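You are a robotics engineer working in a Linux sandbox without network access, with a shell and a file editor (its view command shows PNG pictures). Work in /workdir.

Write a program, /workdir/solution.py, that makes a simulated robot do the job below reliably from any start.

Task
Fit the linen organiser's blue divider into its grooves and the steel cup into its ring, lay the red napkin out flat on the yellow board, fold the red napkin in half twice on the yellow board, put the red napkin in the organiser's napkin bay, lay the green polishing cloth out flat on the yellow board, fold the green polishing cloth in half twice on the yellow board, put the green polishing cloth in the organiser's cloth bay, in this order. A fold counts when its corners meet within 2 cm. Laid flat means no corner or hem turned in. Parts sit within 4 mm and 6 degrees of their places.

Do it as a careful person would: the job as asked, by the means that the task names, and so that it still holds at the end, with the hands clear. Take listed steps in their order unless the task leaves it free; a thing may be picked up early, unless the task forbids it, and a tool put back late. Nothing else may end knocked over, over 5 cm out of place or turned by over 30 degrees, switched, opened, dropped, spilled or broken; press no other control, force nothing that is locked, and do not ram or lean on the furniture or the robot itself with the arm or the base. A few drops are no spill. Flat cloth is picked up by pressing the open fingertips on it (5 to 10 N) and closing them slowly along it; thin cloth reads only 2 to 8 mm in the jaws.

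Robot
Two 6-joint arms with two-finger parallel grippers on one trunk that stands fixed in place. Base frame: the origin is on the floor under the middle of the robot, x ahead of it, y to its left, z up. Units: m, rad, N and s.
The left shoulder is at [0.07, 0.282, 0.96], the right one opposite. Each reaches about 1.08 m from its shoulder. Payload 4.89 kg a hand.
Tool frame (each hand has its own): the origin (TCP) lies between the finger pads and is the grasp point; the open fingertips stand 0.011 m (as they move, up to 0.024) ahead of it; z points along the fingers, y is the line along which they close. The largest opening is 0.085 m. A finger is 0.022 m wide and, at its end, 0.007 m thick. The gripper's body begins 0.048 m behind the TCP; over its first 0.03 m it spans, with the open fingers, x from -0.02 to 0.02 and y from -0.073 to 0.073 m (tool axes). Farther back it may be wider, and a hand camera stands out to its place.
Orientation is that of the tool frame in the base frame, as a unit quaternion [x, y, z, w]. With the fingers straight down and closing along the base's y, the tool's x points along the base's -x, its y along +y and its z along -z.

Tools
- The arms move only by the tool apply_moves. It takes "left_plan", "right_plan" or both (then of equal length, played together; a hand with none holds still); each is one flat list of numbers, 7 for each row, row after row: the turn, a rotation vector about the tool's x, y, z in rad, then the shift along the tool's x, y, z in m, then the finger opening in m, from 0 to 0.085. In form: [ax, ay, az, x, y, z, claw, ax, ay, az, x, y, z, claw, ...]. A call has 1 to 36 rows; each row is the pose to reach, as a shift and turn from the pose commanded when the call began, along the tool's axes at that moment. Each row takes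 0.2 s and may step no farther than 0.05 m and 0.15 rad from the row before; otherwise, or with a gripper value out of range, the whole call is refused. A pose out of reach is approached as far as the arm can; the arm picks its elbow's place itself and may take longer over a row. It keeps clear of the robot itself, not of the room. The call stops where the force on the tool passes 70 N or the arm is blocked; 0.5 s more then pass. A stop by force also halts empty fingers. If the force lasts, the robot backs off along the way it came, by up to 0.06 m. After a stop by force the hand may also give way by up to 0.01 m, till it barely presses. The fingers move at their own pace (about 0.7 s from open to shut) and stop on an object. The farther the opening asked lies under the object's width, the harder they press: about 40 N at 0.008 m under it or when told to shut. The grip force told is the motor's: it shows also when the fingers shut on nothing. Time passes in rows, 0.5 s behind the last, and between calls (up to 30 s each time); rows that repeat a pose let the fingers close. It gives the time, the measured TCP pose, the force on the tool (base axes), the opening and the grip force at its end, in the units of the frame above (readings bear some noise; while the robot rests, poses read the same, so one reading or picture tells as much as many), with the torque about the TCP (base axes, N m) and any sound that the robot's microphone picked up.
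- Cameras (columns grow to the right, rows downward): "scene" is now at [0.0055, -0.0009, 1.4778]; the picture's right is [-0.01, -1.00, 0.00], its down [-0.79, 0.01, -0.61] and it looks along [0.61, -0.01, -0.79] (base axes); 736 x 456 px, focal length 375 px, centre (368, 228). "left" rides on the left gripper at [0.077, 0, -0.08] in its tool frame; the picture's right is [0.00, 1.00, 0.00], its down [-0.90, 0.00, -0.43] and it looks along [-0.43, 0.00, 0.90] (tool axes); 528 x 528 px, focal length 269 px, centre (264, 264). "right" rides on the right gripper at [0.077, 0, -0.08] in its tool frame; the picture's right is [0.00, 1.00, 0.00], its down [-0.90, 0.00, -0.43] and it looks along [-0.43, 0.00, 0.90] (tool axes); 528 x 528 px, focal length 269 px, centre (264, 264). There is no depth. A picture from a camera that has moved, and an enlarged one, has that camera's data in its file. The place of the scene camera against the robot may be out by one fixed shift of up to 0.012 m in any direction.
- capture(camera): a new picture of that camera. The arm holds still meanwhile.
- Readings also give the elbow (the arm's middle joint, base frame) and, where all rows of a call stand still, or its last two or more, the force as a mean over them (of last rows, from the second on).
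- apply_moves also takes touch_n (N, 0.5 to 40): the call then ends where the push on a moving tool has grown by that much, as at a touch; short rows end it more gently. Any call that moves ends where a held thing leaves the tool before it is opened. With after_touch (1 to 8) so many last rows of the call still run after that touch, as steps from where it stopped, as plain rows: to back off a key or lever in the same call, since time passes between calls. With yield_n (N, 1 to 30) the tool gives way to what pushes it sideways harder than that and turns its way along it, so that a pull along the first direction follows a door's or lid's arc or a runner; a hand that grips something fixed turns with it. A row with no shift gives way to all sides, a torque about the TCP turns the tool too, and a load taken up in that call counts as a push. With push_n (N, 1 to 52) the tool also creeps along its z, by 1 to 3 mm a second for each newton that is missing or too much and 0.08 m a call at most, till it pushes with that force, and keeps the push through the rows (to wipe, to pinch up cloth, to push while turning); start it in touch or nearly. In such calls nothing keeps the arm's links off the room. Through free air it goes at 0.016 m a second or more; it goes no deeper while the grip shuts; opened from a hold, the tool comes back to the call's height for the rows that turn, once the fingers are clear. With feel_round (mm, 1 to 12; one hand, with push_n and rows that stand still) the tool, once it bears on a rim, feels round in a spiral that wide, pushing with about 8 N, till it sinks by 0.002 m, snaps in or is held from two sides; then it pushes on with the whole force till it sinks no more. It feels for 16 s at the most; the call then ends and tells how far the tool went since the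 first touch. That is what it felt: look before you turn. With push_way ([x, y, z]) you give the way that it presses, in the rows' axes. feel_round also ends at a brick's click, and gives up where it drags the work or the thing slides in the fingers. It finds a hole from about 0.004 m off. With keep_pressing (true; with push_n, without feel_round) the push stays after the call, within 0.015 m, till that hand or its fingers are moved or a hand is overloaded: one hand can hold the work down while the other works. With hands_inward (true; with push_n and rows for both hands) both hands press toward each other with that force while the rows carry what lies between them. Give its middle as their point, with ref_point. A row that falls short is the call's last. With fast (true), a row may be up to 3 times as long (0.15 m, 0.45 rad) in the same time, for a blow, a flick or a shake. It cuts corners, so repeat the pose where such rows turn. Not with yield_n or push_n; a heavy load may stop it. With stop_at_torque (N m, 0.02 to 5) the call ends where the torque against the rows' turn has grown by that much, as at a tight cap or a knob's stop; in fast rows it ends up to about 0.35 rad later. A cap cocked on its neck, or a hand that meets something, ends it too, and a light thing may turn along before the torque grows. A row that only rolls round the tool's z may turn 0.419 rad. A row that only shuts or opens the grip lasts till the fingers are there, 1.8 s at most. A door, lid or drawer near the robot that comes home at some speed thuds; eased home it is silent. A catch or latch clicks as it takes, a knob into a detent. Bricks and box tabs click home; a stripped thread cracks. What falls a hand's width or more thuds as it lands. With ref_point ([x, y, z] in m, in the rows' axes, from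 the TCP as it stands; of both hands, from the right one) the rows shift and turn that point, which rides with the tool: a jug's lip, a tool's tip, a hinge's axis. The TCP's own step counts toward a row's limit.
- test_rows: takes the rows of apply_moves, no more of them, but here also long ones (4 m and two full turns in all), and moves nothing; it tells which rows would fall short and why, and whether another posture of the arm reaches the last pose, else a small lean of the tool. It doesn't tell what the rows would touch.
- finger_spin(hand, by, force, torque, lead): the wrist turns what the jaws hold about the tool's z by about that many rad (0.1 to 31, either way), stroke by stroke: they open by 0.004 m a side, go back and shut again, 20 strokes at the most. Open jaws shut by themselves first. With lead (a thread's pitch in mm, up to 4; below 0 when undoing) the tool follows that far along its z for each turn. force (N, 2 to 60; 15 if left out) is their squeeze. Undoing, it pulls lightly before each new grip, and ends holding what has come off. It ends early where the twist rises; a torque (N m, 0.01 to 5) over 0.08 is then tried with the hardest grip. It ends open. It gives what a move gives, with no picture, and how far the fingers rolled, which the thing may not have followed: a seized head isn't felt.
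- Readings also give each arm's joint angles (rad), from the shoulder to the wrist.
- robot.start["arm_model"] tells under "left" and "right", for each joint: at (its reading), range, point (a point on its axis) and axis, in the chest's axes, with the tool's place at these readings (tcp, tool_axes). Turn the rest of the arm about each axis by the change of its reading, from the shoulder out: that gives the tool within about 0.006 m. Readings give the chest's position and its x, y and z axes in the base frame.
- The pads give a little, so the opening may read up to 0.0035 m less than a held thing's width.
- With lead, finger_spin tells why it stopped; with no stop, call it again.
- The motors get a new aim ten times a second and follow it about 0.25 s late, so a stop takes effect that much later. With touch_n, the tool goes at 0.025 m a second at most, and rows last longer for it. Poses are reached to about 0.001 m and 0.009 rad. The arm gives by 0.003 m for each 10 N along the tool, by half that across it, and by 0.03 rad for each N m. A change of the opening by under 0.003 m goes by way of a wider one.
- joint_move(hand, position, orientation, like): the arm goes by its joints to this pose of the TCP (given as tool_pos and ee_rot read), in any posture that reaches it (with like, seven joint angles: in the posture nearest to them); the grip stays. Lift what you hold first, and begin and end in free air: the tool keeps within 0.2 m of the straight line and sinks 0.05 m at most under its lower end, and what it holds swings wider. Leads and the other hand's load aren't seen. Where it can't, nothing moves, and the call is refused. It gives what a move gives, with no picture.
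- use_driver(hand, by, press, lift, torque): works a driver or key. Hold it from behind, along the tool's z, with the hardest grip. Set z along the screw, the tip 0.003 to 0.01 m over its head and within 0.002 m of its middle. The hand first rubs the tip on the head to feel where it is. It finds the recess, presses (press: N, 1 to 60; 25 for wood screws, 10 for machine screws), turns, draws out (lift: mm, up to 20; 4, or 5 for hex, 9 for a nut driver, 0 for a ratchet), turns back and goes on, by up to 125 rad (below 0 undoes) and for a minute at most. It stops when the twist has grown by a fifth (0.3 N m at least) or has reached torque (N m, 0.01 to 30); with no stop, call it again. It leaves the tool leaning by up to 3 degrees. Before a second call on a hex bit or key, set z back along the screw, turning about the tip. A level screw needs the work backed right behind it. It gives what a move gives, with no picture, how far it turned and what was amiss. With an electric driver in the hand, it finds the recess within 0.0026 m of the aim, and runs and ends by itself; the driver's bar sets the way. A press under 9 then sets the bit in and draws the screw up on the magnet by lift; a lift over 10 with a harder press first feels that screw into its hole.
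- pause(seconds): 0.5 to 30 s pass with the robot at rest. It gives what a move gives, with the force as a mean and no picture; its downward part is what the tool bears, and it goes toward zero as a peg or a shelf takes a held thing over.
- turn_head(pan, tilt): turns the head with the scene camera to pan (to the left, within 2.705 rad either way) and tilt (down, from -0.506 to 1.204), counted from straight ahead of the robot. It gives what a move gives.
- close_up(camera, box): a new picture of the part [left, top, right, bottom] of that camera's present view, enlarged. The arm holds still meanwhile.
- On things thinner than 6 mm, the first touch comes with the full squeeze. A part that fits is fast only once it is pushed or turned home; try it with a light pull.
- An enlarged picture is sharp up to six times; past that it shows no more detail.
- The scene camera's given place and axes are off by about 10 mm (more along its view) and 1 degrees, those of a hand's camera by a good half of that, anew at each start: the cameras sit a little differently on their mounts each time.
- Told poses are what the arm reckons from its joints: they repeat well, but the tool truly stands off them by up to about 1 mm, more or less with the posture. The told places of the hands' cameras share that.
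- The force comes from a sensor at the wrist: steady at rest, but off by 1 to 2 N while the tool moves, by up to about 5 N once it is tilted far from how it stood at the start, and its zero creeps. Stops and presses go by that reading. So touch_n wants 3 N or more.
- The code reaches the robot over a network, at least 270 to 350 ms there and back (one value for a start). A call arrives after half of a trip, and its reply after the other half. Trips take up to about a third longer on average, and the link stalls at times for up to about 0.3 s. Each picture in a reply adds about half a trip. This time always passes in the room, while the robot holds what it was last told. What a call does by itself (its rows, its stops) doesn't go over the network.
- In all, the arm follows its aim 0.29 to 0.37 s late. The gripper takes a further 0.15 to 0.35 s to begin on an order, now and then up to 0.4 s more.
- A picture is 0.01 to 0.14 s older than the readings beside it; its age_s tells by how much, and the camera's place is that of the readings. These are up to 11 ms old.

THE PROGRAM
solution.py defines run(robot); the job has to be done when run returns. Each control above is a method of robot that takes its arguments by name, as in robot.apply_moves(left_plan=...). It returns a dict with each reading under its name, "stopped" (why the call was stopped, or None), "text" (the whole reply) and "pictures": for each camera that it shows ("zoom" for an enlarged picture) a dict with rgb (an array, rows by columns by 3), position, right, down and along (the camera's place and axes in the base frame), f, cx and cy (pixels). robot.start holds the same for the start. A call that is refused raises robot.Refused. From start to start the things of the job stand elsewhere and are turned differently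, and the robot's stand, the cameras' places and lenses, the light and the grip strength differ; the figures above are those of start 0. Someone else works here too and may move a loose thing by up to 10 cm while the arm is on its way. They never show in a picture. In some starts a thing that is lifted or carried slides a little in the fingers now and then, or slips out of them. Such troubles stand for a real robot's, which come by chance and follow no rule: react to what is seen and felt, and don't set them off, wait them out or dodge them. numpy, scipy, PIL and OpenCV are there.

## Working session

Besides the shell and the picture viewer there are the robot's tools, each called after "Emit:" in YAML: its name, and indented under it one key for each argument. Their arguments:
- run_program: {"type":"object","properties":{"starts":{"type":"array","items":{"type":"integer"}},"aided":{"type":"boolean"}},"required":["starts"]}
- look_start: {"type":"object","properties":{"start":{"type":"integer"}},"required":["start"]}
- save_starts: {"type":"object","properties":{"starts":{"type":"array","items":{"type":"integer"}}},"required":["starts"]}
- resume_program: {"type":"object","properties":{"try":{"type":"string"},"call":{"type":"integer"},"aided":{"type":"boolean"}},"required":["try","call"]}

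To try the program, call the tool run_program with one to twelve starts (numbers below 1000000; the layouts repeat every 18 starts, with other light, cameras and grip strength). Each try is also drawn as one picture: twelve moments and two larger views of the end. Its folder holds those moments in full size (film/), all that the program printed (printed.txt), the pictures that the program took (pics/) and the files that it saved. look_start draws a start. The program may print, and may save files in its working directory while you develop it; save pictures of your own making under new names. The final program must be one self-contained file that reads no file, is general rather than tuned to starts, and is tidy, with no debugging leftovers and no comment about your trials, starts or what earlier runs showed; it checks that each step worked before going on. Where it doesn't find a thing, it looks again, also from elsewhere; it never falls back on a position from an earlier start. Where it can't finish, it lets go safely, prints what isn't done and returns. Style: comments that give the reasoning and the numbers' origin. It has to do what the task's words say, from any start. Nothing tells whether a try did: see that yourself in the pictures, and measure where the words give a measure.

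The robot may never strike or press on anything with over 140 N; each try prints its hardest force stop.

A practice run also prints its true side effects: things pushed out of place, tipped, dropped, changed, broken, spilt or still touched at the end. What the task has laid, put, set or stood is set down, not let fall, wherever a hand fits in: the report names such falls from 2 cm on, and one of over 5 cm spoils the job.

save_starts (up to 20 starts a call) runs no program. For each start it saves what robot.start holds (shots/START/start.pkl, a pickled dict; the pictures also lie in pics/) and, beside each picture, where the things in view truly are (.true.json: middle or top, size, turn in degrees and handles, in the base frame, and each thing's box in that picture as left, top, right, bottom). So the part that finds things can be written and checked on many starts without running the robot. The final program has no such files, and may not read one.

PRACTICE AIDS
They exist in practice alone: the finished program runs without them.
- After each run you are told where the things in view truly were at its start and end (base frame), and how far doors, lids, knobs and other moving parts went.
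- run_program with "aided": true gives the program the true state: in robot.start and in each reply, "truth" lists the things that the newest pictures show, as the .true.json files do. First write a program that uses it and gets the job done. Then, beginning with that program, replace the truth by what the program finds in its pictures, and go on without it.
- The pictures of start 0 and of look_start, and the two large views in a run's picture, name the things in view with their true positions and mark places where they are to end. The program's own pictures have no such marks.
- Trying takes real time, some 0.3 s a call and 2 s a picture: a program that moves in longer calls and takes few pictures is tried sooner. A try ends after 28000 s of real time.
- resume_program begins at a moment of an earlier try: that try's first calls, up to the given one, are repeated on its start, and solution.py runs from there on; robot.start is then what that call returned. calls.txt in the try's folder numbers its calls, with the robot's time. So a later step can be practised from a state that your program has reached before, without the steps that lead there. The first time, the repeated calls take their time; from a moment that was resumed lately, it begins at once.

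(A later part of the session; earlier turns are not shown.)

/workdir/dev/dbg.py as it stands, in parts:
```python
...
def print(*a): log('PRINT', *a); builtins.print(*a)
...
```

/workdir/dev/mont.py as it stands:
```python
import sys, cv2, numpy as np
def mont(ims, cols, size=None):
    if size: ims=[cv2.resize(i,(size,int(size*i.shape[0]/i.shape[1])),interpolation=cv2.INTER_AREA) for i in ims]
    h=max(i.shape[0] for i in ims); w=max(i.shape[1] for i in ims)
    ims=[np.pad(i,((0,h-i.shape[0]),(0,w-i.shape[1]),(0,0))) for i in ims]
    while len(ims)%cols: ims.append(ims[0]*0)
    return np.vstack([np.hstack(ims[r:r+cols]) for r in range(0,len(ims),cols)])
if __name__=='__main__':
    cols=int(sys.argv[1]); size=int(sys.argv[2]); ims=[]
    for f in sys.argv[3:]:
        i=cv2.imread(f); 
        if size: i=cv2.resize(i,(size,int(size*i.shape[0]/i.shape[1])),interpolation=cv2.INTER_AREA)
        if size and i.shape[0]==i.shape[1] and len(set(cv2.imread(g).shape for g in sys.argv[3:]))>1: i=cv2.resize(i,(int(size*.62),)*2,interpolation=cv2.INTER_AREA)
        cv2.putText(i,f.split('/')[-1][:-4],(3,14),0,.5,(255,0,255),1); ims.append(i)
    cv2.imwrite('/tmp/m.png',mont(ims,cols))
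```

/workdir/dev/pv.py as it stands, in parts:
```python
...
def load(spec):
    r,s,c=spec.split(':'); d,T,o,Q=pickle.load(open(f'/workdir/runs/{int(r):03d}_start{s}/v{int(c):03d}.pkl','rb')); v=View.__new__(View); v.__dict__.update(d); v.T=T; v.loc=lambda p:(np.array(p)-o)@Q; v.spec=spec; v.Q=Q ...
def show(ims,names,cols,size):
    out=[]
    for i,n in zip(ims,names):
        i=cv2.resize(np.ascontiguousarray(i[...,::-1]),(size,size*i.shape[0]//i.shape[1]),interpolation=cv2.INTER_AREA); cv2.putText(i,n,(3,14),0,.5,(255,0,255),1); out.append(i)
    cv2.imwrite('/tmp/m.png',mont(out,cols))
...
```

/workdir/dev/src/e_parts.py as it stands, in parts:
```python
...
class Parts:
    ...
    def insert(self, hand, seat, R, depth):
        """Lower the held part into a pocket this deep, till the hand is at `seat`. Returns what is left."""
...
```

```bash
cd /workdir/dev; cat src/d_eyes.py src/e_parts.py; cat dbg.py t1.py mk.sh
```

```text
class Eyes:
    """Takes pictures, and finds the board frame and how the hand cameras sit on their mounts."""

    # Camera place, heading and lean of the survey. Opposite headings tell a camera's own shift
    # from the board's, and the spread of places tells its roll from the board's turn.
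    SURVEY = {
        RIGHT: [((.17, -.10, .27), V, 0), ((.26, -.07, .20), V, 0), ((.25, 0, .27), -U, 0), ((.12, .02, .20), U, 0),
                ((.03, 0, .27), U, 0), ((-.06, .04, .24), V, .2)],
        LEFT: [((-.08, -.03, .22), V, 0), ((-.10, 0, .27), U, 0), ((-.03, .18, .27), -V, 0), ((-.12, .15, .22), U, 0),
               ((-.30, .02, .30), U, 0)]}

    def __init__(self, hands):
        self.hands = hands
        self.mounts = {camera: np.zeros(6) for camera in (LEFT, RIGHT, 'scene')}
        self.organiser = None       # (u, v, yaw)

    def placed(self, view):
        return view.locate(self.hands.origin, self.hands.axes, self.mounts[view.camera])

    def snap(self, camera):
        return self.placed(View(camera, self.hands.call('capture', camera=camera)['pictures'][camera]))

    def look(self, hand, place, way, lean=0.):
        """Bring a hand's camera to this place and take a picture."""
        R = heading(way, lean)
        self.hands.travel({hand: (np.array(place) - R @ CAMERA, R, OPEN)})
        return self.snap(hand)

    def in_organiser(self, place):
        return flat(self.organiser) + spin(UP, self.organiser[2]) @ place

    def sight_board(self):
        """A first board frame from the head camera, good to some 3 cm. The labels tell which way is u."""
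        hands, view = self.hands, self.snap('scene')
        heights = np.arange(.55, .95, .002)
        for edge in blobs(view.mask('yellow'))[:2]:
            # The board's known size tells its height.
            view.locate(np.zeros(3), np.eye(3), np.zeros(6))
            z = min(heights, key=lambda z: abs(rectangle(view.cast(edge, z))[2].sum() - 2 * BOARD.sum()))
            middle, yaw, size = rectangle(view.cast(edge, z))
            for quarter in range(4 if np.abs(size - 2 * BOARD).max() < .02 else 0):
                origin, axes = middle + UP * z, spin(UP, yaw + quarter * np.pi / 2)
                self.organiser = view.locate(origin, axes, np.zeros(6)).organiser_guess()
                if self.organiser is not None:
                    hands.origin, hands.axes = origin, axes
                    return True
        return False

    def find_board(self):
        hands = self.hands
        if self.sight_board():
            return
        # The hands may hide the labels: take them up and aside, then look round.
        hands.go({hand: [(flat(hands.pos(hand)) + UP * 1.08, None, None), (np.array([.5, side, 1.08]), None, None)]
                  for hand, side in ((LEFT, .42), (RIGHT, -.5))})
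        for pan, tilt in ((0, .9), (-.3, .8), (.3, .8), (-.8, .8), (.8, .8), (0, .6)):
            hands.call('turn_head', pan=pan, tilt=tilt)
            if self.sight_board():
                return
        raise Unfinished('the yellow board and the organiser were not found')

    def touch_board(self):
        """No picture from above tells the board's height from the camera's, so feel it."""
        hands = self.hands
        hands.travel({RIGHT: (np.array([.03, -.04, .07]), heading(V), 0.)})
        for _ in range(3):
            if hands.go({RIGHT: (hands.pos(RIGHT) - UP * .05, None, None)}, step=.005, touch_n=4):
                hands.press(RIGHT, 4, 5)
                hands.origin = hands.origin + UP * hands.pos(RIGHT)[2]
                return
        raise Unfinished('the board was not felt where it was seen')

    def calibrate(self, views):
        """Fit the board frame, the organiser and both camera mounts to the edges in these pictures."""
        hands = self.hands
        origin, axes = hands.origin, hands.axes

        def errors(x, labels):
            hands.origin, hands.axes = origin + axes @ flat(x), axes @ spin(UP, x[2])
            self.organiser, self.mounts[LEFT], self.mounts[RIGHT] = x[3:6], x[6:12], x[12:18]
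            # The last two numbers are how far each camera's blur moves an edge, in pixels.
            return np.concatenate([
                np.r_[self.placed(view).board_errors(), view.label_errors(self.organiser) if labels else []]
                - x[18 + (view.camera == RIGHT)] for view in views])
        spread = [.03, .03, .05] * 2 + [.005, .005, .01, .008, .008, .008] * 2 + [.3, .3]
        # The board comes first: the labels are narrower than the first frame may be off.
        x = fit(lambda x: errors(x, False), np.zeros(20), spread, (60, 50, 40, 30, 20, 12, 8, 5))
        errors(x, False)
        guesses = [guess for guess in (view.organiser_guess() for view in views) if guess is not None]
        if not guesses:
            return False
        x[3:6] = np.median(guesses, 0)
        x = fit(lambda x: errors(x, True), x, spread, (10, 8, 5, 3, 2, 2, 1.5, 1.5))
        misfit = np.abs(errors(x, True))
        # With a right fit, most points that lie near an edge lie on it.
        return (misfit < 1).sum() > max(120 * len(views), .7 * (misfit < 4).sum())

    def survey(self):
        hands = self.hands
        self.find_board()
        hands.park(*HANDS)
        self.touch_board()
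        for _ in range(2):
            views = []
            for hand, stations in self.SURVEY.items():
                views += [self.look(hand, *station) for station in stations]
                hands.park(hand)
            if self.calibrate(views):
                return
        raise Unfinished('the pictures of the board and the organiser do not agree')

    def refind_organiser(self, view):
        """Follow the organiser by its labels, if this picture shows one."""
        guess = view.organiser_guess()
        if guess is not None:
            self.organiser = fit(view.label_errors, guess, [.02, .02, .1], (12, 8, 5, 3, 2, 2))
        return guess is not None


# ---------------------------------------------------------------- the divider and the cup

class Parts:
    """Fits the two rigid parts. Each has about 1 mm of play in its place."""

    BITE = .024     # how far the fingertips reach down past a part's top
    HOVER = .055    # the fingertips' height over the grasp, for the last look

    def __init__(self, hands, eyes):
        self.hands, self.eyes = hands, eyes

    def take(self, hand, point, R, least, most):
        """Come down on a part and close on it. False if it is not there with the right width."""
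        hands = self.hands
        hands.go({hand: (point + UP * (self.BITE + .012), R, None)}, hold=1)
        if not hands.go({hand: (point, R, None)}, step=.005, hold=1, touch_n=6):
            hands.grip(0, hand)
            if least < hands.gap(hand) < most:
                return True
            hands.grip(OPEN * .8, hand)
        hands.go({hand: (point + UP * self.HOVER, R, None)})
        return False

    def insert(self, hand, seat, R, depth):
        """Lower the held part into a pocket this deep, till the hand is at `seat`. Returns what is left."""
        hands = self.hands
        for _ in range(2):      # the second move takes out what the first one missed
            hands.go({hand: (seat + UP * (depth + .004), R, None)}, step=.01, hold=2)
        hands.go({hand: (seat - UP * .004, R, None)}, step=.004, touch_n=6)
        for _ in range(3):
            if hands.pos(hand)[2] - seat[2] < .004:
                break
            hands.press(hand, 10, 6, feel_round=4)
        hands.press(hand, 12, 8)
        return hands.pos(hand)[2] - seat[2]

    def let_go(self, hand, claw):
        hands = self.hands
        hands.go({hand: (hands.pos(hand) + UP * .003, None, None)})
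        hands.grip(claw, hand)
        hands.go({hand: (hands.pos(hand) + UP * self.HOVER, None, None)}, step=.02, hold=1)

    # The divider is held by its faces, with the camera on the side away from the robot: there the
    # camera rises as the hand leans out to reach the grooves.

    def divider_grasp(self, pose, offset, lean):
        turn = spin(UP, pose[2])
        return flat(pose) + turn @ U * offset + UP * (DIVIDER_FOOT + 2 * DIVIDER[2] - self.BITE), turn @ heading(-U, -lean)

    def divider_hold(self, pose):
        """The hand, and the most central and upright hold, that reaches both the divider and its grooves."""
        for lean, offset in ((0, 0), (0, -.02), (.2, -.02), (.2, -.04), (.35, -.04), (.5, -.045), (.65, -.05), (.8, -.05)):
            for hand in (RIGHT, LEFT):
                holds = [self.divider_grasp(place, offset, lean) for place in (pose, self.eyes.organiser)]
                if all(self.hands.reaches(hand, point + UP * self.HOVER, R) for point, R in holds):
                    return hand, offset, lean
        raise Unfinished('no hand reaches both the divider and its grooves')

    def find_divider(self):
        for hand, place, way in ((LEFT, (-.05, .14, .26), U), (RIGHT, (.15, -.05, .30), V), (LEFT, (-.2, .05, .33), U)):
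            self.hands.park(*set(HANDS) - {hand})
            pose = self.eyes.look(hand, place, way).upright_divider(DIVIDER_FOOT)
            if pose is not None:
                return pose
        raise Unfinished('the divider was not found standing')

    def fit_divider(self):
        hands, eyes = self.hands, self.eyes
        pose = None
        for _ in range(8):
            pose = self.find_divider() if pose is None else pose
            hand, offset, lean = self.divider_hold(pose)
            hands.park(*set(HANDS) - {hand})
            point, R = self.divider_grasp(pose, offset, lean)
            hands.travel({hand: (point + UP * self.HOVER, R, .06)})
            aim, pose = pose, eyes.snap(hand).upright_divider(DIVIDER_FOOT)
            if pose is None or np.linalg.norm((pose - aim)[:2]) > .01:
                continue
            point, R = self.divider_grasp(pose, offset, lean)
            if not self.take(hand, point, R, .001, .008):
                continue
            seat, R = self.divider_grasp(eyes.organiser, offset, lean)
            seat = seat + UP * (FLOOR - DIVIDER_FOOT)
            hands.go({hand: [(point + UP * .038, None, None), (seat + UP * .039, R, None)]}, step=.025, hold=2)
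            view = eyes.snap(hand)
            eyes.refind_organiser(view)
            held = view.upright_divider(hands.pos(hand)[2] - point[2] + DIVIDER_FOOT)
            miss = eyes.organiser - held
            seat = flat(hands.pos(hand)) + flat(miss) * [1, 0, 0] + UP * seat[2]
            seat[1] = self.divider_grasp(eyes.organiser, offset, lean)[0][1]
            R = self.divider_grasp(eyes.organiser, offset, lean)[1]
            left = self.insert(hand, seat, R, WALL - FLOOR)
            self.let_go(hand, .04)
            return left, miss, eyes.snap(hand).upright_divider(FLOOR)

    # The cup is held across, with the hand leaning straight away from its arm's base if need be.

    def cup_grasp(self, hand, place, foot, lean):
        return flat(place) + UP * (foot + CUP_HEIGHT - self.BITE), heading(self.hands.outward(hand, place), lean)

    def cup_hold(self, place):
        for lean in (0, .15, .3, .45, .6):
            for hand in HANDS:
                holds = [self.cup_grasp(hand, at, TABLE, lean) for at in (place, self.eyes.in_organiser(RING))]
                if all(self.hands.reaches(hand, point + UP * self.HOVER, R) for point, R in holds):
                    return hand, lean
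        raise Unfinished('no hand reaches both the cup and its ring')

    def find_cup(self):
        """Only the cup's rim is a circle of its size in the same place from two sides."""
        self.hands.park(RIGHT)
        for middle, half in (((-.11, .19), .14), ((-.1, .05), .25)):
            views = [self.eyes.look(LEFT, (middle[0] - .06, middle[1] + side, .16 + half), U) for side in (-.07, .01)]
            place, score = cup_rim(views, TABLE + CUP_HEIGHT, middle, half)
            if score > .45:
                return place
        raise Unfinished('the cup was not found standing')

    def fit_cup(self):
        hands, eyes = self.hands, self.eyes
        place = None
        for _ in range(8):
            place = self.find_cup() if place is None else place
            hand, lean = self.cup_hold(place)
            hands.park(*set(HANDS) - {hand})
            point, R = self.cup_grasp(hand, place, TABLE, lean)
            hands.travel({hand: (point + UP * self.HOVER, R, OPEN)})
            place, score = cup_rim([eyes.snap(hand)], TABLE + CUP_HEIGHT, place, .012, .0004)
            if score < .45:
                place = None
                continue
            point, R = self.cup_grasp(hand, place, TABLE, lean)
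            if not self.take(hand, point, R, .044, .054):
                continue
            seat, R = self.cup_grasp(hand, eyes.in_organiser(RING), FLOOR, lean)
            hands.go({hand: [(point + UP * .036, None, None), (seat + UP * .031, R, None)]}, step=.025, hold=1)
            left = self.insert(hand, seat, R, RING_TOP - FLOOR)
            self.let_go(hand, OPEN)
            return left, cup_rim([eyes.snap(hand)], FLOOR + CUP_HEIGHT, seat, .012, .0004)


# ---- dev hooks
import os, re, pickle, functools, traceback, builtins
np.set_printoptions(precision=1, suppress=True, linewidth=200)
_log = open('log.txt', 'a'); D = {'truth': {}, 'n': 0, 'depth': 0}
def log(*a): _log.write(' '.join(str(x) for x in a) + '\n'); _log.flush()
def print(*a): log('PRINT', *a); builtins.print(*a)
def start_no(): return int(re.search(r'start(\d+)', os.getcwd()).group(1))
def next_variant():
    q = open('/workdir/dev/queue').read().split(); open('/workdir/dev/queue', 'w').write(' '.join(q[1:])); log('VARIANT', q[0]); return q[0]
def fmt(x):
    if isinstance(x, np.ndarray): return '[' + ','.join('%.1f' % (1000 * v) for v in x.ravel()) + ']' if x.size <= 12 and x.shape != (3, 3) else '.'
    if isinstance(x, (float, np.floating)): return '%.4g' % x
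    if isinstance(x, (tuple, list)): return '(' + ' '.join(fmt(v) for v in x) + ')' if len(x) < 9 else '..'
    if isinstance(x, dict): return '{' + ' '.join(f'{k}:{fmt(v)}' for k, v in x.items()) + '}'
    if isinstance(x, (str, int, bool, np.bool_)) or x is None: return str(x)
    return '.'
def trace(cls, *names):
    for name in names:
        f = getattr(cls, name) if cls else globals()[name]
        def w(*a, f=f, name=name, **k):
            r = f(*a, **k); log('%4.0f c%d' % (D['hands'].last['clock'], D['n']), name, *[s for s in map(fmt, a) if s != '.'], '->', fmt(r)); return r
        setattr(cls, name, w) if cls else globals().__setitem__(name, w)
_call = Hands.call
def call(self, control, **a):
    D['hands'] = self; rep = _call(self, control, **a); D['n'] += 1
    for t in rep.get('truth') or []: D['truth'][t['name']] = t
    for l in rep.get('text', '').split('\n'):
        if l and not l.startswith(('clock', 'left_', 'right_', 'chest', 'head pan', 'left joints allow', 'right joints allow')) and 'picture' not in l[:40] and l != 'taken' and 'cx and cy' not in l: log('     c%d TEXT' % D['n'], l[:170])
    return rep
Hands.call = call
_snap = Eyes.snap
def snap(self, camera):
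    v = _snap(self, camera); D['eyes'] = self
    pickle.dump((v.__dict__, dict(D['truth']), self.hands.origin, self.hands.axes), open('v%03d.pkl' % D['n'], 'wb')); return v
Eyes.snap = snap
def true(name):
    t = D['truth'].get(name); h = D['hands']
    if t: log('     TRUE', name, fmt(h.local(t.get('centre') or t['top'])), 'yaw %.1f' % np.degrees(wrap(np.radians(t['yaw']) - bearing(h.axes[:, 0]), np.pi)), 'tilt', t.get('tilt'))
def save_state(eyes): pickle.dump((eyes.hands.origin, eyes.hands.axes, eyes.mounts, eyes.organiser), open(f'/workdir/dev/state/{start_no()}.pkl', 'wb'))
def load_state(eyes): eyes.hands.origin, eyes.hands.axes, eyes.mounts, eyes.organiser = pickle.load(open(f'/workdir/dev/state/{start_no()}.pkl', 'rb'))
RED_, GREEN_ = 'red napkin', 'green polishing cloth'
def tcloth(name, tag=''):
    t = D['truth'].get(name); h = D['hands']
    if not t: return
    c = h.local(t['own_corners']); d = lambda i, j: round(1000 * np.linalg.norm(c[i] - c[j]))
    log('     TRUE', tag, name[:3], *['%d,%d,%d' % tuple((x * 1000).round()) for x in c], 'top', round((t['top_z'] - h.origin[2]) * 1000), 'open', t['lies_open'], '| 01,23:', d(0, 1), d(2, 3), '03,12:', d(0, 3), d(1, 2), '02,13:', d(0, 2), d(1, 3))
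trace(Eyes, 'sight_board', 'calibrate', 'refind_organiser'); trace(View, 'upright_divider'); trace(None, 'cup_rim')
trace(Parts, 'take', 'insert', 'divider_hold', 'cup_hold', 'fit_divider', 'fit_cup')
_press = Hands.press
def press(self, hand, *a, **k):
    p = self.pos(hand); r = _press(self, hand, *a, **k); log('     press', fmt(p), fmt(self.pos(hand)), k, fmt(np.array(self.last[hand + '_ft_force']) @ self.axes / 1000)); return r
Hands.press = press
def run(robot):
    hands = Hands(robot); eyes = Eyes(hands); parts = Parts(hands, eyes)
    try:
        eyes.survey(); save_state(eyes); true('yellow board'); log(fmt(eyes.organiser), fmt(eyes.mounts)); true('divider')
        parts.fit_divider(); true('divider'); true('straw cup')
        parts.fit_cup(); true('straw cup'); hands.park(*HANDS)
    except Exception: log(traceback.format_exc())
#!/bin/bash
cd /workdir/dev; cat src/[a-x]_*.py "$@" > ../solution.py; python3 -m py_compile ../solution.py && echo ok
```

```bash
cd /workdir/dev; cat lib1.py; echo ------; cat e10.py; echo -----; cat e11.py; echo -----; cat e12.py; echo ----; cat t2.py; cat pv.py lv.sh
```

```text
import time, pickle, os, re
import numpy as np
import cv2
from scipy.spatial.transform import Rotation as Rot
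U, V, UP = np.eye(3)
RED = 'red napkin'; GREEN = 'green polishing cloth'; L_, R_ = 'left', 'right'
ZT = .741; ZB = .745
_log = None
def print(*a, **k):
    global _log
    if _log is None: _log = open('log.txt', 'a')
    _log.write(' '.join(str(x) for x in a) + '\n'); _log.flush()
def variant(): return int(re.search(r'start(\d+)', os.getcwd()).group(1)) // 18
def next_variant():
    q = open('/workdir/dev/queue').read().split(); open('/workdir/dev/queue', 'w').write(' '.join(q[1:])); print('VARIANT', q[0]); return q[0]
def unit(v):
    v = np.asarray(v, float); return v / np.linalg.norm(v)
def xy(p): return np.array([p[0], p[1], 0.])
def spin(axis, a): return Rot.from_rotvec(unit(axis) * a).as_matrix()
def head(d, lean=0.0):
    x = -unit(xy(d)); z = -UP
    return np.column_stack([x, np.cross(z, x), z]) @ spin([0, -1, 0], lean)
def tip(g): return float(np.interp(g, [0, .02, .04, .06, .085], [.024, .0237, .0222, .0185, .011]))
def project(pic, P):
    d = np.asarray(P, float) - pic['position']; z = d @ pic['along']
    return np.stack([pic['cx'] + pic['f'] * (d @ pic['right']) / z, pic['cy'] + pic['f'] * (d @ pic['down']) / z], -1)
class Bot:
    """all poses in the board frame; a pose is (fingertip point of the closed hand, R, claw)"""
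    def __init__(s, robot):
        s.r = robot; s.last = dict(robot.start); s.truth = {}; s.note(robot.start)
        s.scene = s.note(robot.capture(camera='scene'))['pictures']['scene']
        t = s.truth['yellow board']; s.o = xy(t['top']); s.Q = spin(UP, np.radians(t['yaw']))
        s.claw = {h: (0 if s.gap(h) < .012 else min(.085, s.gap(h))) for h in (L_, R_)}
    def note(s, rep):
        s.last.update(rep)
        for l in rep.get('text', '').split('\n'):
            if l and not l.startswith(('clock', 'left_', 'right_', 'chest', 'head pan', 'left joints allow', 'right joints allow')) and 'picture' not in l[:40] and l != 'taken' and 'cx and cy' not in l: print('  TEXT', l[:200])
        for t in rep.get('truth') or []: s.truth[t['name']] = t
        return rep
    def local(s, p): return (np.array(p) - s.o) @ s.Q
    def world(s, p): return s.o + np.array(p) @ s.Q.T
    def rot(s, h): return s.Q.T @ Rot.from_quat(s.last[h + '_ee_rot']).as_matrix()
    def pos(s, h): return s.local(s.last[h + '_tool_pos']) + s.rot(h)[:, 2] * .024
    def gap(s, h): return s.last[h + '_finger_gap']
    def force(s, h): return np.array(s.last[h + '_ft_force']) @ s.Q
    def play(s, paths, **kw):
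        n = max(len(v) for v in paths.values())
        for k in range(0, n, 36):
            args = {}
            for h, path in paths.items():
                path = list(path) + [path[-1]] * (n - len(path))
                R0 = s.rot(h); p0 = s.pos(h) - R0[:, 2] * .024; rows = []
                for p, R, c in path[k:k + 36]:
                    rows += list(Rot.from_matrix(R0.T @ R).as_rotvec()) + list(R0.T @ (p - R[:, 2] * .024 - p0)) + [c]
                    s.claw[h] = c
                args[h + '_plan'] = [float(x) for x in rows]
            rep = s.note(s.r.apply_moves(**args, **kw))
            if rep['stopped']: break
        return rep
    def split(s, h, p, R):
        """orientation as heading (unwrapped about the arm's own direction) and a tilt vector"""
        ax = np.cross(-UP, R[:, 2]); n = np.linalg.norm(ax)
        tilt = ax / n * np.arctan2(n, -R[2, 2]) if n > 1e-9 else 0 * UP
        d = -(Rot.from_rotvec(-tilt).as_matrix() @ R)[:, 0]
        w = p - R[:, 2] * .266 - s.local([.06, .42 if h == L_ else -.42, 0])
        a = np.arctan2(w[1], w[0]) + (1 if h == L_ else -1) * np.arcsin(.127 / np.hypot(*w[:2]))
        return a + (np.arctan2(d[1], d[0]) - a + np.pi) % (2 * np.pi) - np.pi, tilt
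    def go(s, goals, step=.04, turn=.13, hold=0, **kw):
        goals = {h: (g if isinstance(g, list) else [g]) for h, g in goals.items()}
        cur = {h: (s.pos(h), s.rot(h), s.claw[h]) for h in goals}; paths = {h: [] for h in goals}
        for i in range(max(len(g) for g in goals.values())):
            nxt = {h: tuple(a if x is None else x for a, x in zip(cur[h], g[min(i, len(g) - 1)])) for h, g in goals.items()}
            ends = {h: (*s.split(h, *cur[h][:2]), *s.split(h, *nxt[h][:2])) for h in goals}
            ang = {h: np.hypot(e[2] - e[0], np.linalg.norm(e[3] - e[1])) for h, e in ends.items()}
            n = max(1, int(np.ceil(max(max((np.linalg.norm(nxt[h][0] - cur[h][0]) + .024 * ang[h]) / step, ang[h] / turn) for h in goals))))
            for h, (a0, t0, a1, t1) in ends.items():
                for t in np.arange(1, n + 1) / n:
                    a = a0 + (a1 - a0) * t
                    paths[h].append((cur[h][0] + (nxt[h][0] - cur[h][0]) * t, Rot.from_rotvec(t0 + (t1 - t0) * t).as_matrix() @ head([np.cos(a), np.sin(a)]), nxt[h][2]))
            cur = nxt
        for h in goals: paths[h] += [paths[h][-1]] * hold
        return s.play(paths, **kw)
    def grip(s, claws):
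        for h, c in claws.items(): s.claw[h] = c
        return s.note(s.r.apply_moves(**{h + '_plan': [0] * 6 + [float(c)] for h, c in claws.items()}))
    def snap(s, cam, name=None, box=None):
        rep = s.note(s.r.capture(camera=cam) if box is None else s.r.close_up(camera=cam, box=box))
        pic = rep['pictures'][cam if box is None else 'zoom']
        if name:
            cv2.imwrite(f'my_{name}.png', pic['rgb'][..., ::-1]); pickle.dump((pic, dict(s.truth)), open(f'my_{name}.pkl', 'wb'))
        return pic
    def show(s, tag, hs=(R_, L_)):
        print(tag, 't=%.0f' % s.last['clock'], s.last.get('stopped') or '', *[f"{h[0]}: z={s.pos(h)[2]*1000-745:.1f} F={s.force(h).round().astype(int).tolist()} gap={s.gap(h)*1000:.1f} gf={s.last[h+'_finger_force']:.0f}" for h in hs])
def cloth(b, name, tag=None):
    t = b.truth[name]; c = b.local(t['own_corners'])
    d = lambda i, j: round(1000 * np.linalg.norm(c[i] - c[j]))
    if tag: print(tag, name[:3], *['%d,%d,%d' % tuple((x * 1000 - [0, 0, 745]).round()) for x in c], 'top', round(t['top_z'] * 1000 - 745), 'open', t['lies_open'], '| 01,23:', d(0, 1), d(2, 3), '03,12:', d(0, 3), d(1, 2), '02,13:', d(0, 2), d(1, 3))
    return c
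def look(b, tag, name, P=(0, 0, .75), half=90):
    c = project(b.scene, b.world(P)); hy = int(half * 456 / 736); x = int(np.clip(c[0], half, 736 - half)); y = int(np.clip(c[1], hy, 456 - hy))
    b.snap('scene', tag, [x - half, y - hy, x + half, y + hy])
    return cloth(b, name, tag)
def hlook(b, h, tag, name, half=170):
    b.snap(h, tag, [264 - half, 264 - half + 40, 264 + half, 264 + half + 40] if half < 220 else None); return cloth(b, name, tag)
def at(P, zs, g, R, up=0):
    """pose point such that fingertips (opening g) stand over P, up above zs"""
    p = xy(P) + R[:, 2] * (.024 - tip(g)); p[2] += zs + .009 * abs(R[2, 0]) + up
    return p
def pushway(b, hs):
    h = list(hs)[0]; R = b.rot(h)
    return {'push_way': [float(x) for x in R.T @ -UP]} if abs(R[2, 2]) < .995 and len(hs) == 1 else {}
def sweep(b, hs, g0, g1, N, shift=None, rate=.004, pre=4, post=3):
    """press and move the fingers from g0 to g1"""
    shift = shift or {}
    cs = [g0] * pre + list(np.linspace(g0, g1, int(abs(g1 - g0) / rate) + 1)[1:]) + [g1] * post
    lag = [g0] + cs[:-1]
    return b.play({h: [(b.pos(h) + b.rot(h)[:, 0] * .0004 * (i % 2) + shift.get(h, 0 * U) * (lag[i] - g0) / (g1 - g0) + b.rot(h)[:, 2] * (tip(g0) - tip(lag[i])), b.rot(h), c) for i, c in enumerate(cs)] for h in hs}, push_n=N, **pushway(b, hs))
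def pinch(b, spots, zs, g=.045, N=7, shift=None, rate=.004):
    b.go({h: [(at(P, zs, g, R, z), R, g) for z in (.035, .02, .01, .003)] for h, (P, R) in spots.items()}, hold=1)
    sweep(b, spots, g, 0, N, shift, rate); b.show('swept', spots)
    b.grip({h: 0 for h in spots}); b.show('pinched', spots)
def unpinch(b, hs, zs, g=.05, N=5, shift=None, rate=.004):
    b.go({h: (at(b.pos(h), zs, 0, b.rot(h), .003), None, 0) for h in hs}, step=.01)
    sweep(b, hs, 0, g, N, shift, rate); b.show('unpinched', hs)
def rise(b, hs, dz=.06): b.go({h: (b.pos(h) + UP * dz, None, None) for h in hs})
def view(b, tag, name, h=R_, P=(0, 0, .745), z=.13):
    o = L_ if h == R_ else R_
    d = unit(xy(-b.rot(h)[:, 0])); away = np.array([-.25, .17, .92] if o == L_ else [.1, -.3, .92])
    b.go({h: [(b.pos(h) + UP * .04, None, None), (np.array(P) + UP * z + d * .02, head(d, -.1), .085)], o: [(b.pos(o) + UP * .04, None, None), (away, head(xy(-b.rot(o)[:, 0])), None)]}, step=.045)
    b.snap(h, tag); return cloth(b, name, tag)
def hover(b, spots, zs, g, z=.08):
    ps = [P for P, R in spots.values()]; m = sum(ps) / len(ps)
    b.go({h: [(np.array([*b.pos(h)[:2], max(b.pos(h)[2], zs + z)]), None, None), (at(P + (unit(P - m) * .06 if len(ps) > 1 else 0), zs, g, R, z), R, g)] for h, (P, R) in spots.items()})
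def touch(b, spots, zs, g):
    b.go({h: [(at(P, zs, g, R, z), R, g) for z in (.035, .02, .01, .003)] for h, (P, R) in spots.items()}, hold=1)
def slide(b, moves, N, step=.008, pre=4):
    """moves: hand -> shift"""
    n = int(max(np.linalg.norm(d) for d in moves.values()) / step) + 1
    b.play({h: [(b.pos(h) + d * max(0, min(1, i / n)), b.rot(h), b.claw[h]) for i in range(1 - pre, n + 2)] for h, d in moves.items()}, push_n=N, **pushway(b, moves))
    b.show('slid', moves)
def pitched(a):
    """pointing +v when a=0, down when a=pi/2; closing in the v-z plane; camera on -u side"""
    return spin(U, np.pi / 2 - a) @ head(U)
------
def laydown(b, name, hs, n, H, end, tag, roll=.6, zend=.012, ridge=.04, gap=.02):
    tp = {h: b.pos(h) for h in hs}; Rs = {h: b.rot(h) for h in hs}; axis = np.cross(-UP, n)
    def pose(h, x, z, r, c=0): return (tp[h] + n * x + UP * z, spin(axis, r) @ Rs[h], c)
    b.go({h: [pose(h, 0, H + .02, 0), pose(h, end + H + .05, H + .02, 0)] for h in hs}, step=.015, hold=2)
    b.show('up', hs); look(b, tag + '1_up', name)
    path = [(H + .04, H - .004, 0), (H + .01, H - .012, .3), (H * .55, H * .5, .7), (0, zend, 1)]
    b.go({h: [pose(h, end + x, z, r * roll) for x, z, r in path] for h in hs}, step=.012)
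    hlook(b, hs[0], tag + '2_down', name, 264); b.show('down', hs)
    b.grip({h: gap for h in hs}); hlook(b, hs[0], tag + '3_open', name, 264)
    b.go({h: [pose(h, end - ridge - .01, zend + .012, roll, gap), pose(h, end - ridge - .025, .07, roll, gap)] for h in hs}, step=.01)
def run(robot):
    b = Bot(robot); X = next_variant().split(',')
    c = cloth(b, RED, 'a')
    m = c.mean(0); e0 = (c[0] + c[1]) / 2; e1 = (c[2] + c[3]) / 2; w = unit(xy(e1 - e0)); n = np.cross(w, UP)
    g = float(X[0]); sp = {R_: (xy(m) - n * .016, head(-n, .22)), L_: (xy(m) - n * .1, head(n, .22))}
    hover(b, sp, ZB, g); pinch(b, sp, ZB + .001, g); cloth(b, RED, 'p')
    laydown(b, RED, [R_, L_], w, .125 - g / 2, -.02, 'c', ridge=g / 2, roll=float(X[1]))
    c = view(b, 'd', RED)
    m = xy(c.mean(0)); ctr = m - w * .06 - n * .06
    if X[2] == 'u': sp = {R_: (ctr, head(-w))}
    if X[2] == 'v': sp = {R_: (ctr, head(n))}
    if X[2] == 's': sp = {R_: (ctr - w * .035, head(n))}
    hover(b, sp, ZB, .085); pinch(b, sp, ZB + .004, .085); hlook(b, R_, 'e', RED, 264)
    rise(b, [R_], .08); b.go({R_: (None, None, None)}, hold=3); look(b, 'f', RED); b.show('up', [R_])
    b.go({R_: (b.pos(R_) - UP * .06, None, None)}, step=.01); unpinch(b, [R_], ZB + .004, .085)
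    view(b, 'g', RED)
-----
def run(robot):
    b = Bot(robot); X = next_variant().split(',')
    c = cloth(b, RED, 'a')
    m = xy(c.mean(0)); ctr = m - V * .06 - U * .058; g = .085; zs = ZB + .004
    if X[0] == 'u': sp = {R_: (ctr, head(V))}
    if X[0] == 'ul': sp = {R_: (ctr, head(-V + U * .0, -.4))}
    if X[0] == 'v': sp = {R_: (ctr, head(-U))}
    if X[0] == 's': sp = {R_: (ctr - V * .035, head(-U))}
    hover(b, sp, ZB, g); pinch(b, sp, zs, g, N=float(X[1])); hlook(b, R_, 'e', RED, 264)
    b.go({R_: (b.pos(R_) + UP * .12, None, None)}, step=.015, hold=3); look(b, 'f', RED); b.show('up', [R_])
    b.go({R_: (b.pos(R_) - UP * .1, None, None)}, step=.01); unpinch(b, [R_], zs, g)
    view(b, 'g', RED)
-----
PARK = {L_: np.array([-.27, .15, .93]), R_: np.array([.08, -.3, .93])}
def shot(b, h, name, cam, d, z, lean=0):
    d = unit(d); R = head(d, lean); p = np.array([cam[0], cam[1], .745 + z]) + R @ [-.077, 0, .104]
    b.go({h: (p, R, .085)}, step=.045, hold=1); return b.snap(h, name)
def carry(b, h, goal, ang, N, via=None, step=.012):
    """slide while pressing, turning by ang"""
    p0, R0 = b.pos(h), b.rot(h); pts = [p0] + ([np.array([*via[:2], p0[2]])] if via is not None else []) + [np.array([*goal[:2], p0[2]])]
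    s = np.r_[0, np.cumsum([np.linalg.norm(q - p) for p, q in zip(pts, pts[1:])])]
    n = int(max(s[-1] / step, abs(ang) / .05)) + 1
    ts = np.r_[[0] * 4, np.arange(1, n + 1) / n, 1]
    b.play({h: [(np.array([np.interp(t * s[-1], s, [p[k] for p in pts]) for k in range(3)]), spin(UP, ang * t) @ R0, b.claw[h]) for t in ts]}, push_n=N)
    b.show('slid', [h])
def run(robot):
    b = Bot(robot); X = variant()
    b.go({h: (np.array([*b.pos(h)[:2], max(b.pos(h)[2], .95)]), None, None) for h in (L_, R_)})
    b.go({L_: (PARK[L_], head(U), .085), R_: (PARK[R_], head(V), .085)}); b.snap('scene', 'k_scene')
    shot(b, R_, 'k_r1', (.17, -.1), V, .27); shot(b, R_, 'k_r2', (.03, 0), U, .27); shot(b, R_, 'k_r3', (.12, .02), U, .2)
    shot(b, R_, 'k_r4', (.25, 0), -U, .27); shot(b, R_, 'k_r5', (.26, -.07), V, .2)
    b.snap(R_, 'z_r5', [132, 132, 396, 396]); shot(b, R_, 'k_r6', (.1, .03), V, .22, .2); b.snap(R_, 'z_r6', [132, 132, 396, 396]); shot(b, R_, 'k_r7', (-.06, .04), V, .24, .2)
    b.go({R_: (PARK[R_], head(V), .085)})
    shot(b, L_, 'k_l1', (-.1, 0), U, .27); shot(b, L_, 'k_l2', (-.03, .18), -V, .27); shot(b, L_, 'k_l3', (-.08, -.03), V, .22); shot(b, L_, 'k_l4', (-.12, .15), U, .22);  shot(b, L_, 'k_l5', (-.3, .02), U, .3)
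    b.go({L_: (PARK[L_] + V * .05, head(U), .085)})
    c = cloth(b, RED, 'start'); gc = cloth(b, GREEN, 'start')
    ue = lambda v: np.interp(v, [c[1][1], c[2][1]], [c[1][0], c[2][0]])
    g = min(.085, gc[1][1] - .012 + .135 - .014); vc = -.135 + g / 2 + .007
    e = unit(xy(c[2] - c[3])); ang = np.arctan2(e[1], e[0]); Q = spin(UP, -ang); ctr = xy(c[2]) + Q.T @ [-.125, -.125, 0]
    front = min(ue(vc - g / 2), ue(vc + g / 2)); R = head(U)
    if front < -.138:
        if X == 0:
            sp = {R_: (np.array([-.21, vc, 0]), R)}; hover(b, sp, ZT, g); touch(b, sp, ZT, g); carry(b, R_, [-.168, vc], 0, 5, step=.006); hlook(b, R_, 'a0', RED, 264)
            front += .042; ctr = ctr + U * .042
            sp = {R_: (np.array([max(front - .014, -.14), vc, 0]), R)}; hover(b, sp, ZB, g, .03); touch(b, sp, ZB, g)
        else:
            sp = {R_: (np.array([min(front - .012, -.17), vc, 0]), R)}; hover(b, sp, ZT, g); pinch(b, sp, ZT, g)
            p = b.pos(R_); b.go({R_: [(p + UP * .02, None, None), (p + UP * .02 + U * .06, None, None)]}, step=.01); hlook(b, R_, 'a0', RED, 264)
            unpinch(b, [R_], ZB, g); ctr = ctr + U * .06
    else:
        sp = {R_: (np.array([max(front - .014, -.14), vc, 0]), R)}; hover(b, sp, ZB, g); touch(b, sp, ZB, g)
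    p = xy(b.pos(R_)); goal = Q @ (p - ctr)
    carry(b, R_, goal, -ang, 5, via=p + U * .12)
    c = view(b, 'a1', RED); cloth(b, GREEN, 'end'); b.go({R_: (PARK[R_], head(V), .085)}); look(b, 'a2', RED, (-.12, .05, .745), 130)
----
def run(robot):
    hands = Hands(robot); eyes = Eyes(hands); load_state(eyes); parts = Parts(hands, eyes)
    try:
        place = np.array([-.1437, .188, 0]); point = place + UP * (TABLE + CUP_HEIGHT - .026); R = heading(-U, .5)
        hands.travel({LEFT: (point + UP * .055, R, OPEN)}); log(parts.take(LEFT, point, R, .044, .054))
        hands.go({LEFT: (point + UP * .003, None, None)}, step=.01, hold=2); eyes.snap(LEFT); tcloth(GREEN_)
        pivot = place - U * .025 + UP * TABLE; p = hands.pos(LEFT)
        poses = [(pivot + UP * (.022 * a / 1.4) + spin(-V, a) @ (p - pivot), spin(-V, a) @ R, 0.) for a in np.linspace(.1, 1.4, 14)]
        hands.play({LEFT: poses + poses[-1:]}); eyes.snap(LEFT); tcloth(GREEN_); true('straw cup')
        for i in range(4):
            hands.go({LEFT: (hands.pos(LEFT) + U * .035, None, None)}, step=.01, hold=2); eyes.snap(LEFT); tcloth(GREEN_); log(hands.last['left_ft_force'])
        hands.go({LEFT: (point + U * .14 + UP * .03, heading(-U, -.2), None)}, step=.01, hold=2); eyes.snap(LEFT); tcloth(GREEN_); true('straw cup')
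    except Exception: log(traceback.format_exc())
# usage: pv.py cols size run:call ...   (views saved by dbg)
import sys,pickle,glob,cv2,numpy as np
sys.path.insert(0,'/workdir/dev')
from mont import mont
exec(''.join(open(f).read() for f in sorted(glob.glob('/workdir/dev/src/[a-x]_*.py'))))
np.set_printoptions(precision=1,suppress=True,linewidth=200)
def load(spec):
    r,s,c=spec.split(':'); d,T,o,Q=pickle.load(open(f'/workdir/runs/{int(r):03d}_start{s}/v{int(c):03d}.pkl','rb')); v=View.__new__(View); v.__dict__.update(d); v.T=T; v.loc=lambda p:(np.array(p)-o)@Q; v.spec=spec; v.Q=Q; return v
def show(ims,names,cols,size):
    out=[]
    for i,n in zip(ims,names):
        i=cv2.resize(np.ascontiguousarray(i[...,::-1]),(size,size*i.shape[0]//i.shape[1]),interpolation=cv2.INTER_AREA); cv2.putText(i,n,(3,14),0,.5,(255,0,255),1); out.append(i)
    cv2.imwrite('/tmp/m.png',mont(out,cols))
if __name__=='__main__':
    show([load(s).rgb for s in sys.argv[3:]],sys.argv[3:],int(sys.argv[1]),int(sys.argv[2]))
#!/bin/bash
# last run: log and views
cd /workdir; d=$(ls -d runs/* | tail -1); cut -c1-200 $d/log.txt; python3 dev/pv.py ${1:-5} ${2:-320} $(ls $d/v*.pkl | sed 's/runs.\([0-9]*\)_start\([0-9]*\).v\([0-9]*\).pkl/\1:\2:\3/')
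```

View /workdir/start0/pics/000_scene.png

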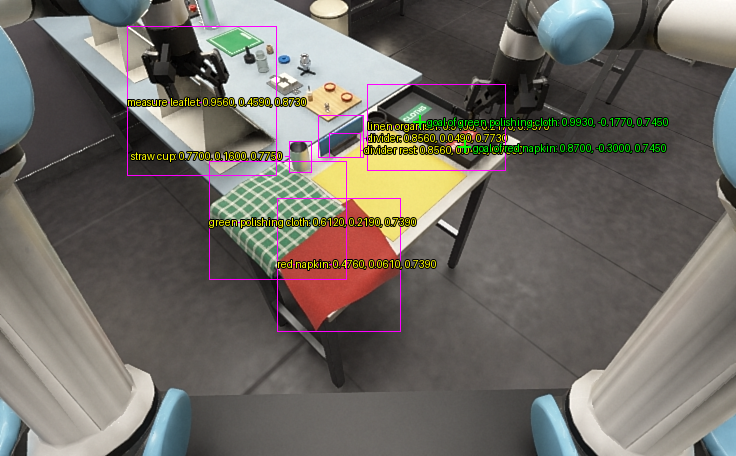

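```bash
cd /workdir; ls runs/022_start100/*.pkl | tr '\n' ' '; echo; python3 - <<'E'
import sys; sys.path.insert(0,'dev')
sys.argv=['x']
from pv import *
import glob
ims=[];names=[]
for s in (100,101,102,103,104,116):
    for f in sorted(glob.glob(f'runs/022_start{s}/v*.pkl')):
        v=load(f'22:{s}:{int(f[-7:-4])}')
        if v.camera=='left' and abs(v.place[0]+.3)<.03:
            ims.append(v.rgb); names.append(v.spec); break
show(ims,names,3,480)
print(v.T['red napkin'])
E
grep -n "def run" -A28 dev/e6.py | cut -c1-220 | head -60
```

```text
runs/022_start100/v001.pkl runs/022_start100/v008.pkl runs/022_start100/v010.pkl runs/022_start100/v012.pkl runs/022_start100/v014.pkl runs/022_start100/v016.pkl runs/022_start100/v018.pkl runs/022_start100/v021.pkl runs/022_start100/v023.pkl runs/022_start100/v025.pkl runs/022_start100/v027.pkl runs/022_start100/v029.pkl runs/022_start100/v032.pkl runs/022_start100/v034.pkl runs/022_start100/v039.pkl runs/022_start100/v050.pkl runs/022_start100/v052.pkl runs/022_start100/v054.pkl runs/022_start100/v056.pkl runs/022_start100/v068.pkl 
{'name': 'red napkin', 'centre': [0.517, 0.116, 0.74], 'corners': [[0.5, -0.06, 0.739], [0.69, 0.106, 0.741], [0.527, 0.288, 0.729], [0.341, 0.119, 0.717]], 'top_z': 0.743, 'own_corners': [[0.341, 0.119, 0.717], [0.5, -0.06, 0.739], [0.69, 0.106, 0.741], [0.527, 0.288, 0.729]], 'lies_open': 1.0}
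1:def run(robot):
2-    b = Bot(robot); V = variant()
3-    B, u, v, o = board_frame(b)
4-    c = cloth(b, RED)
5-    P = B(-.25, -.09, 0)
6-    # side camera looks along -v
7-    p, R = B(-.25, .13, .80), head(-v, .55)
8-    b.go({'left': [(B(-.25, .2, .95), head(-v, .55), .085), (p, R, .085)], 'right': (P + UP * .9, head(v), .04)}, turn=.14)
9-    sets = [[(0, .03, 7), (.25, .03, 7), (.5, .03, 7), (.25, .05, 7), (.5, .05, 7)],
10-            [(0, .02, 7), (.1, .03, 7), (.25, .04, 10), (.5, .04, 10), (.7, .06, 10)],
11-            [(0, .04, 4), (.25, .03, 4), (.25, .03, 15), (.4, .06, 5), (0, .015, 7)]][V]
12-    for i, (lean, g, N) in enumerate(sets):
13-        print('---', lean, g, N)
14-        R = head(v, lean); c0 = cloth(b, RED)
15-        Q = P + u * [0, .013, -.021, .031, -.008][i]
16-        pinch(b, {'right': (Q, R)}, ZT, g, N=N, rows=int(g / .0035))
17-        side(b, 'left', Q + UP * .755, f'{i}a', 45)
18-        b.go({'right': (b.pos('right') + UP * .02, None, 0)}, step=.01, hold=2)
19-        b.show('lifted', ['right']); side(b, 'left', Q + UP * .76, f'{i}b', 45); cloth(b, RED)
20-        unpinch(b, ['right'], ZT, g + .012, rows=int(g / .0035))
21-        b.go({'right': (b.pos('right') + UP * .03, None, None)})
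22-        side(b, 'left', Q + UP * .755, f'{i}c', 45)
```

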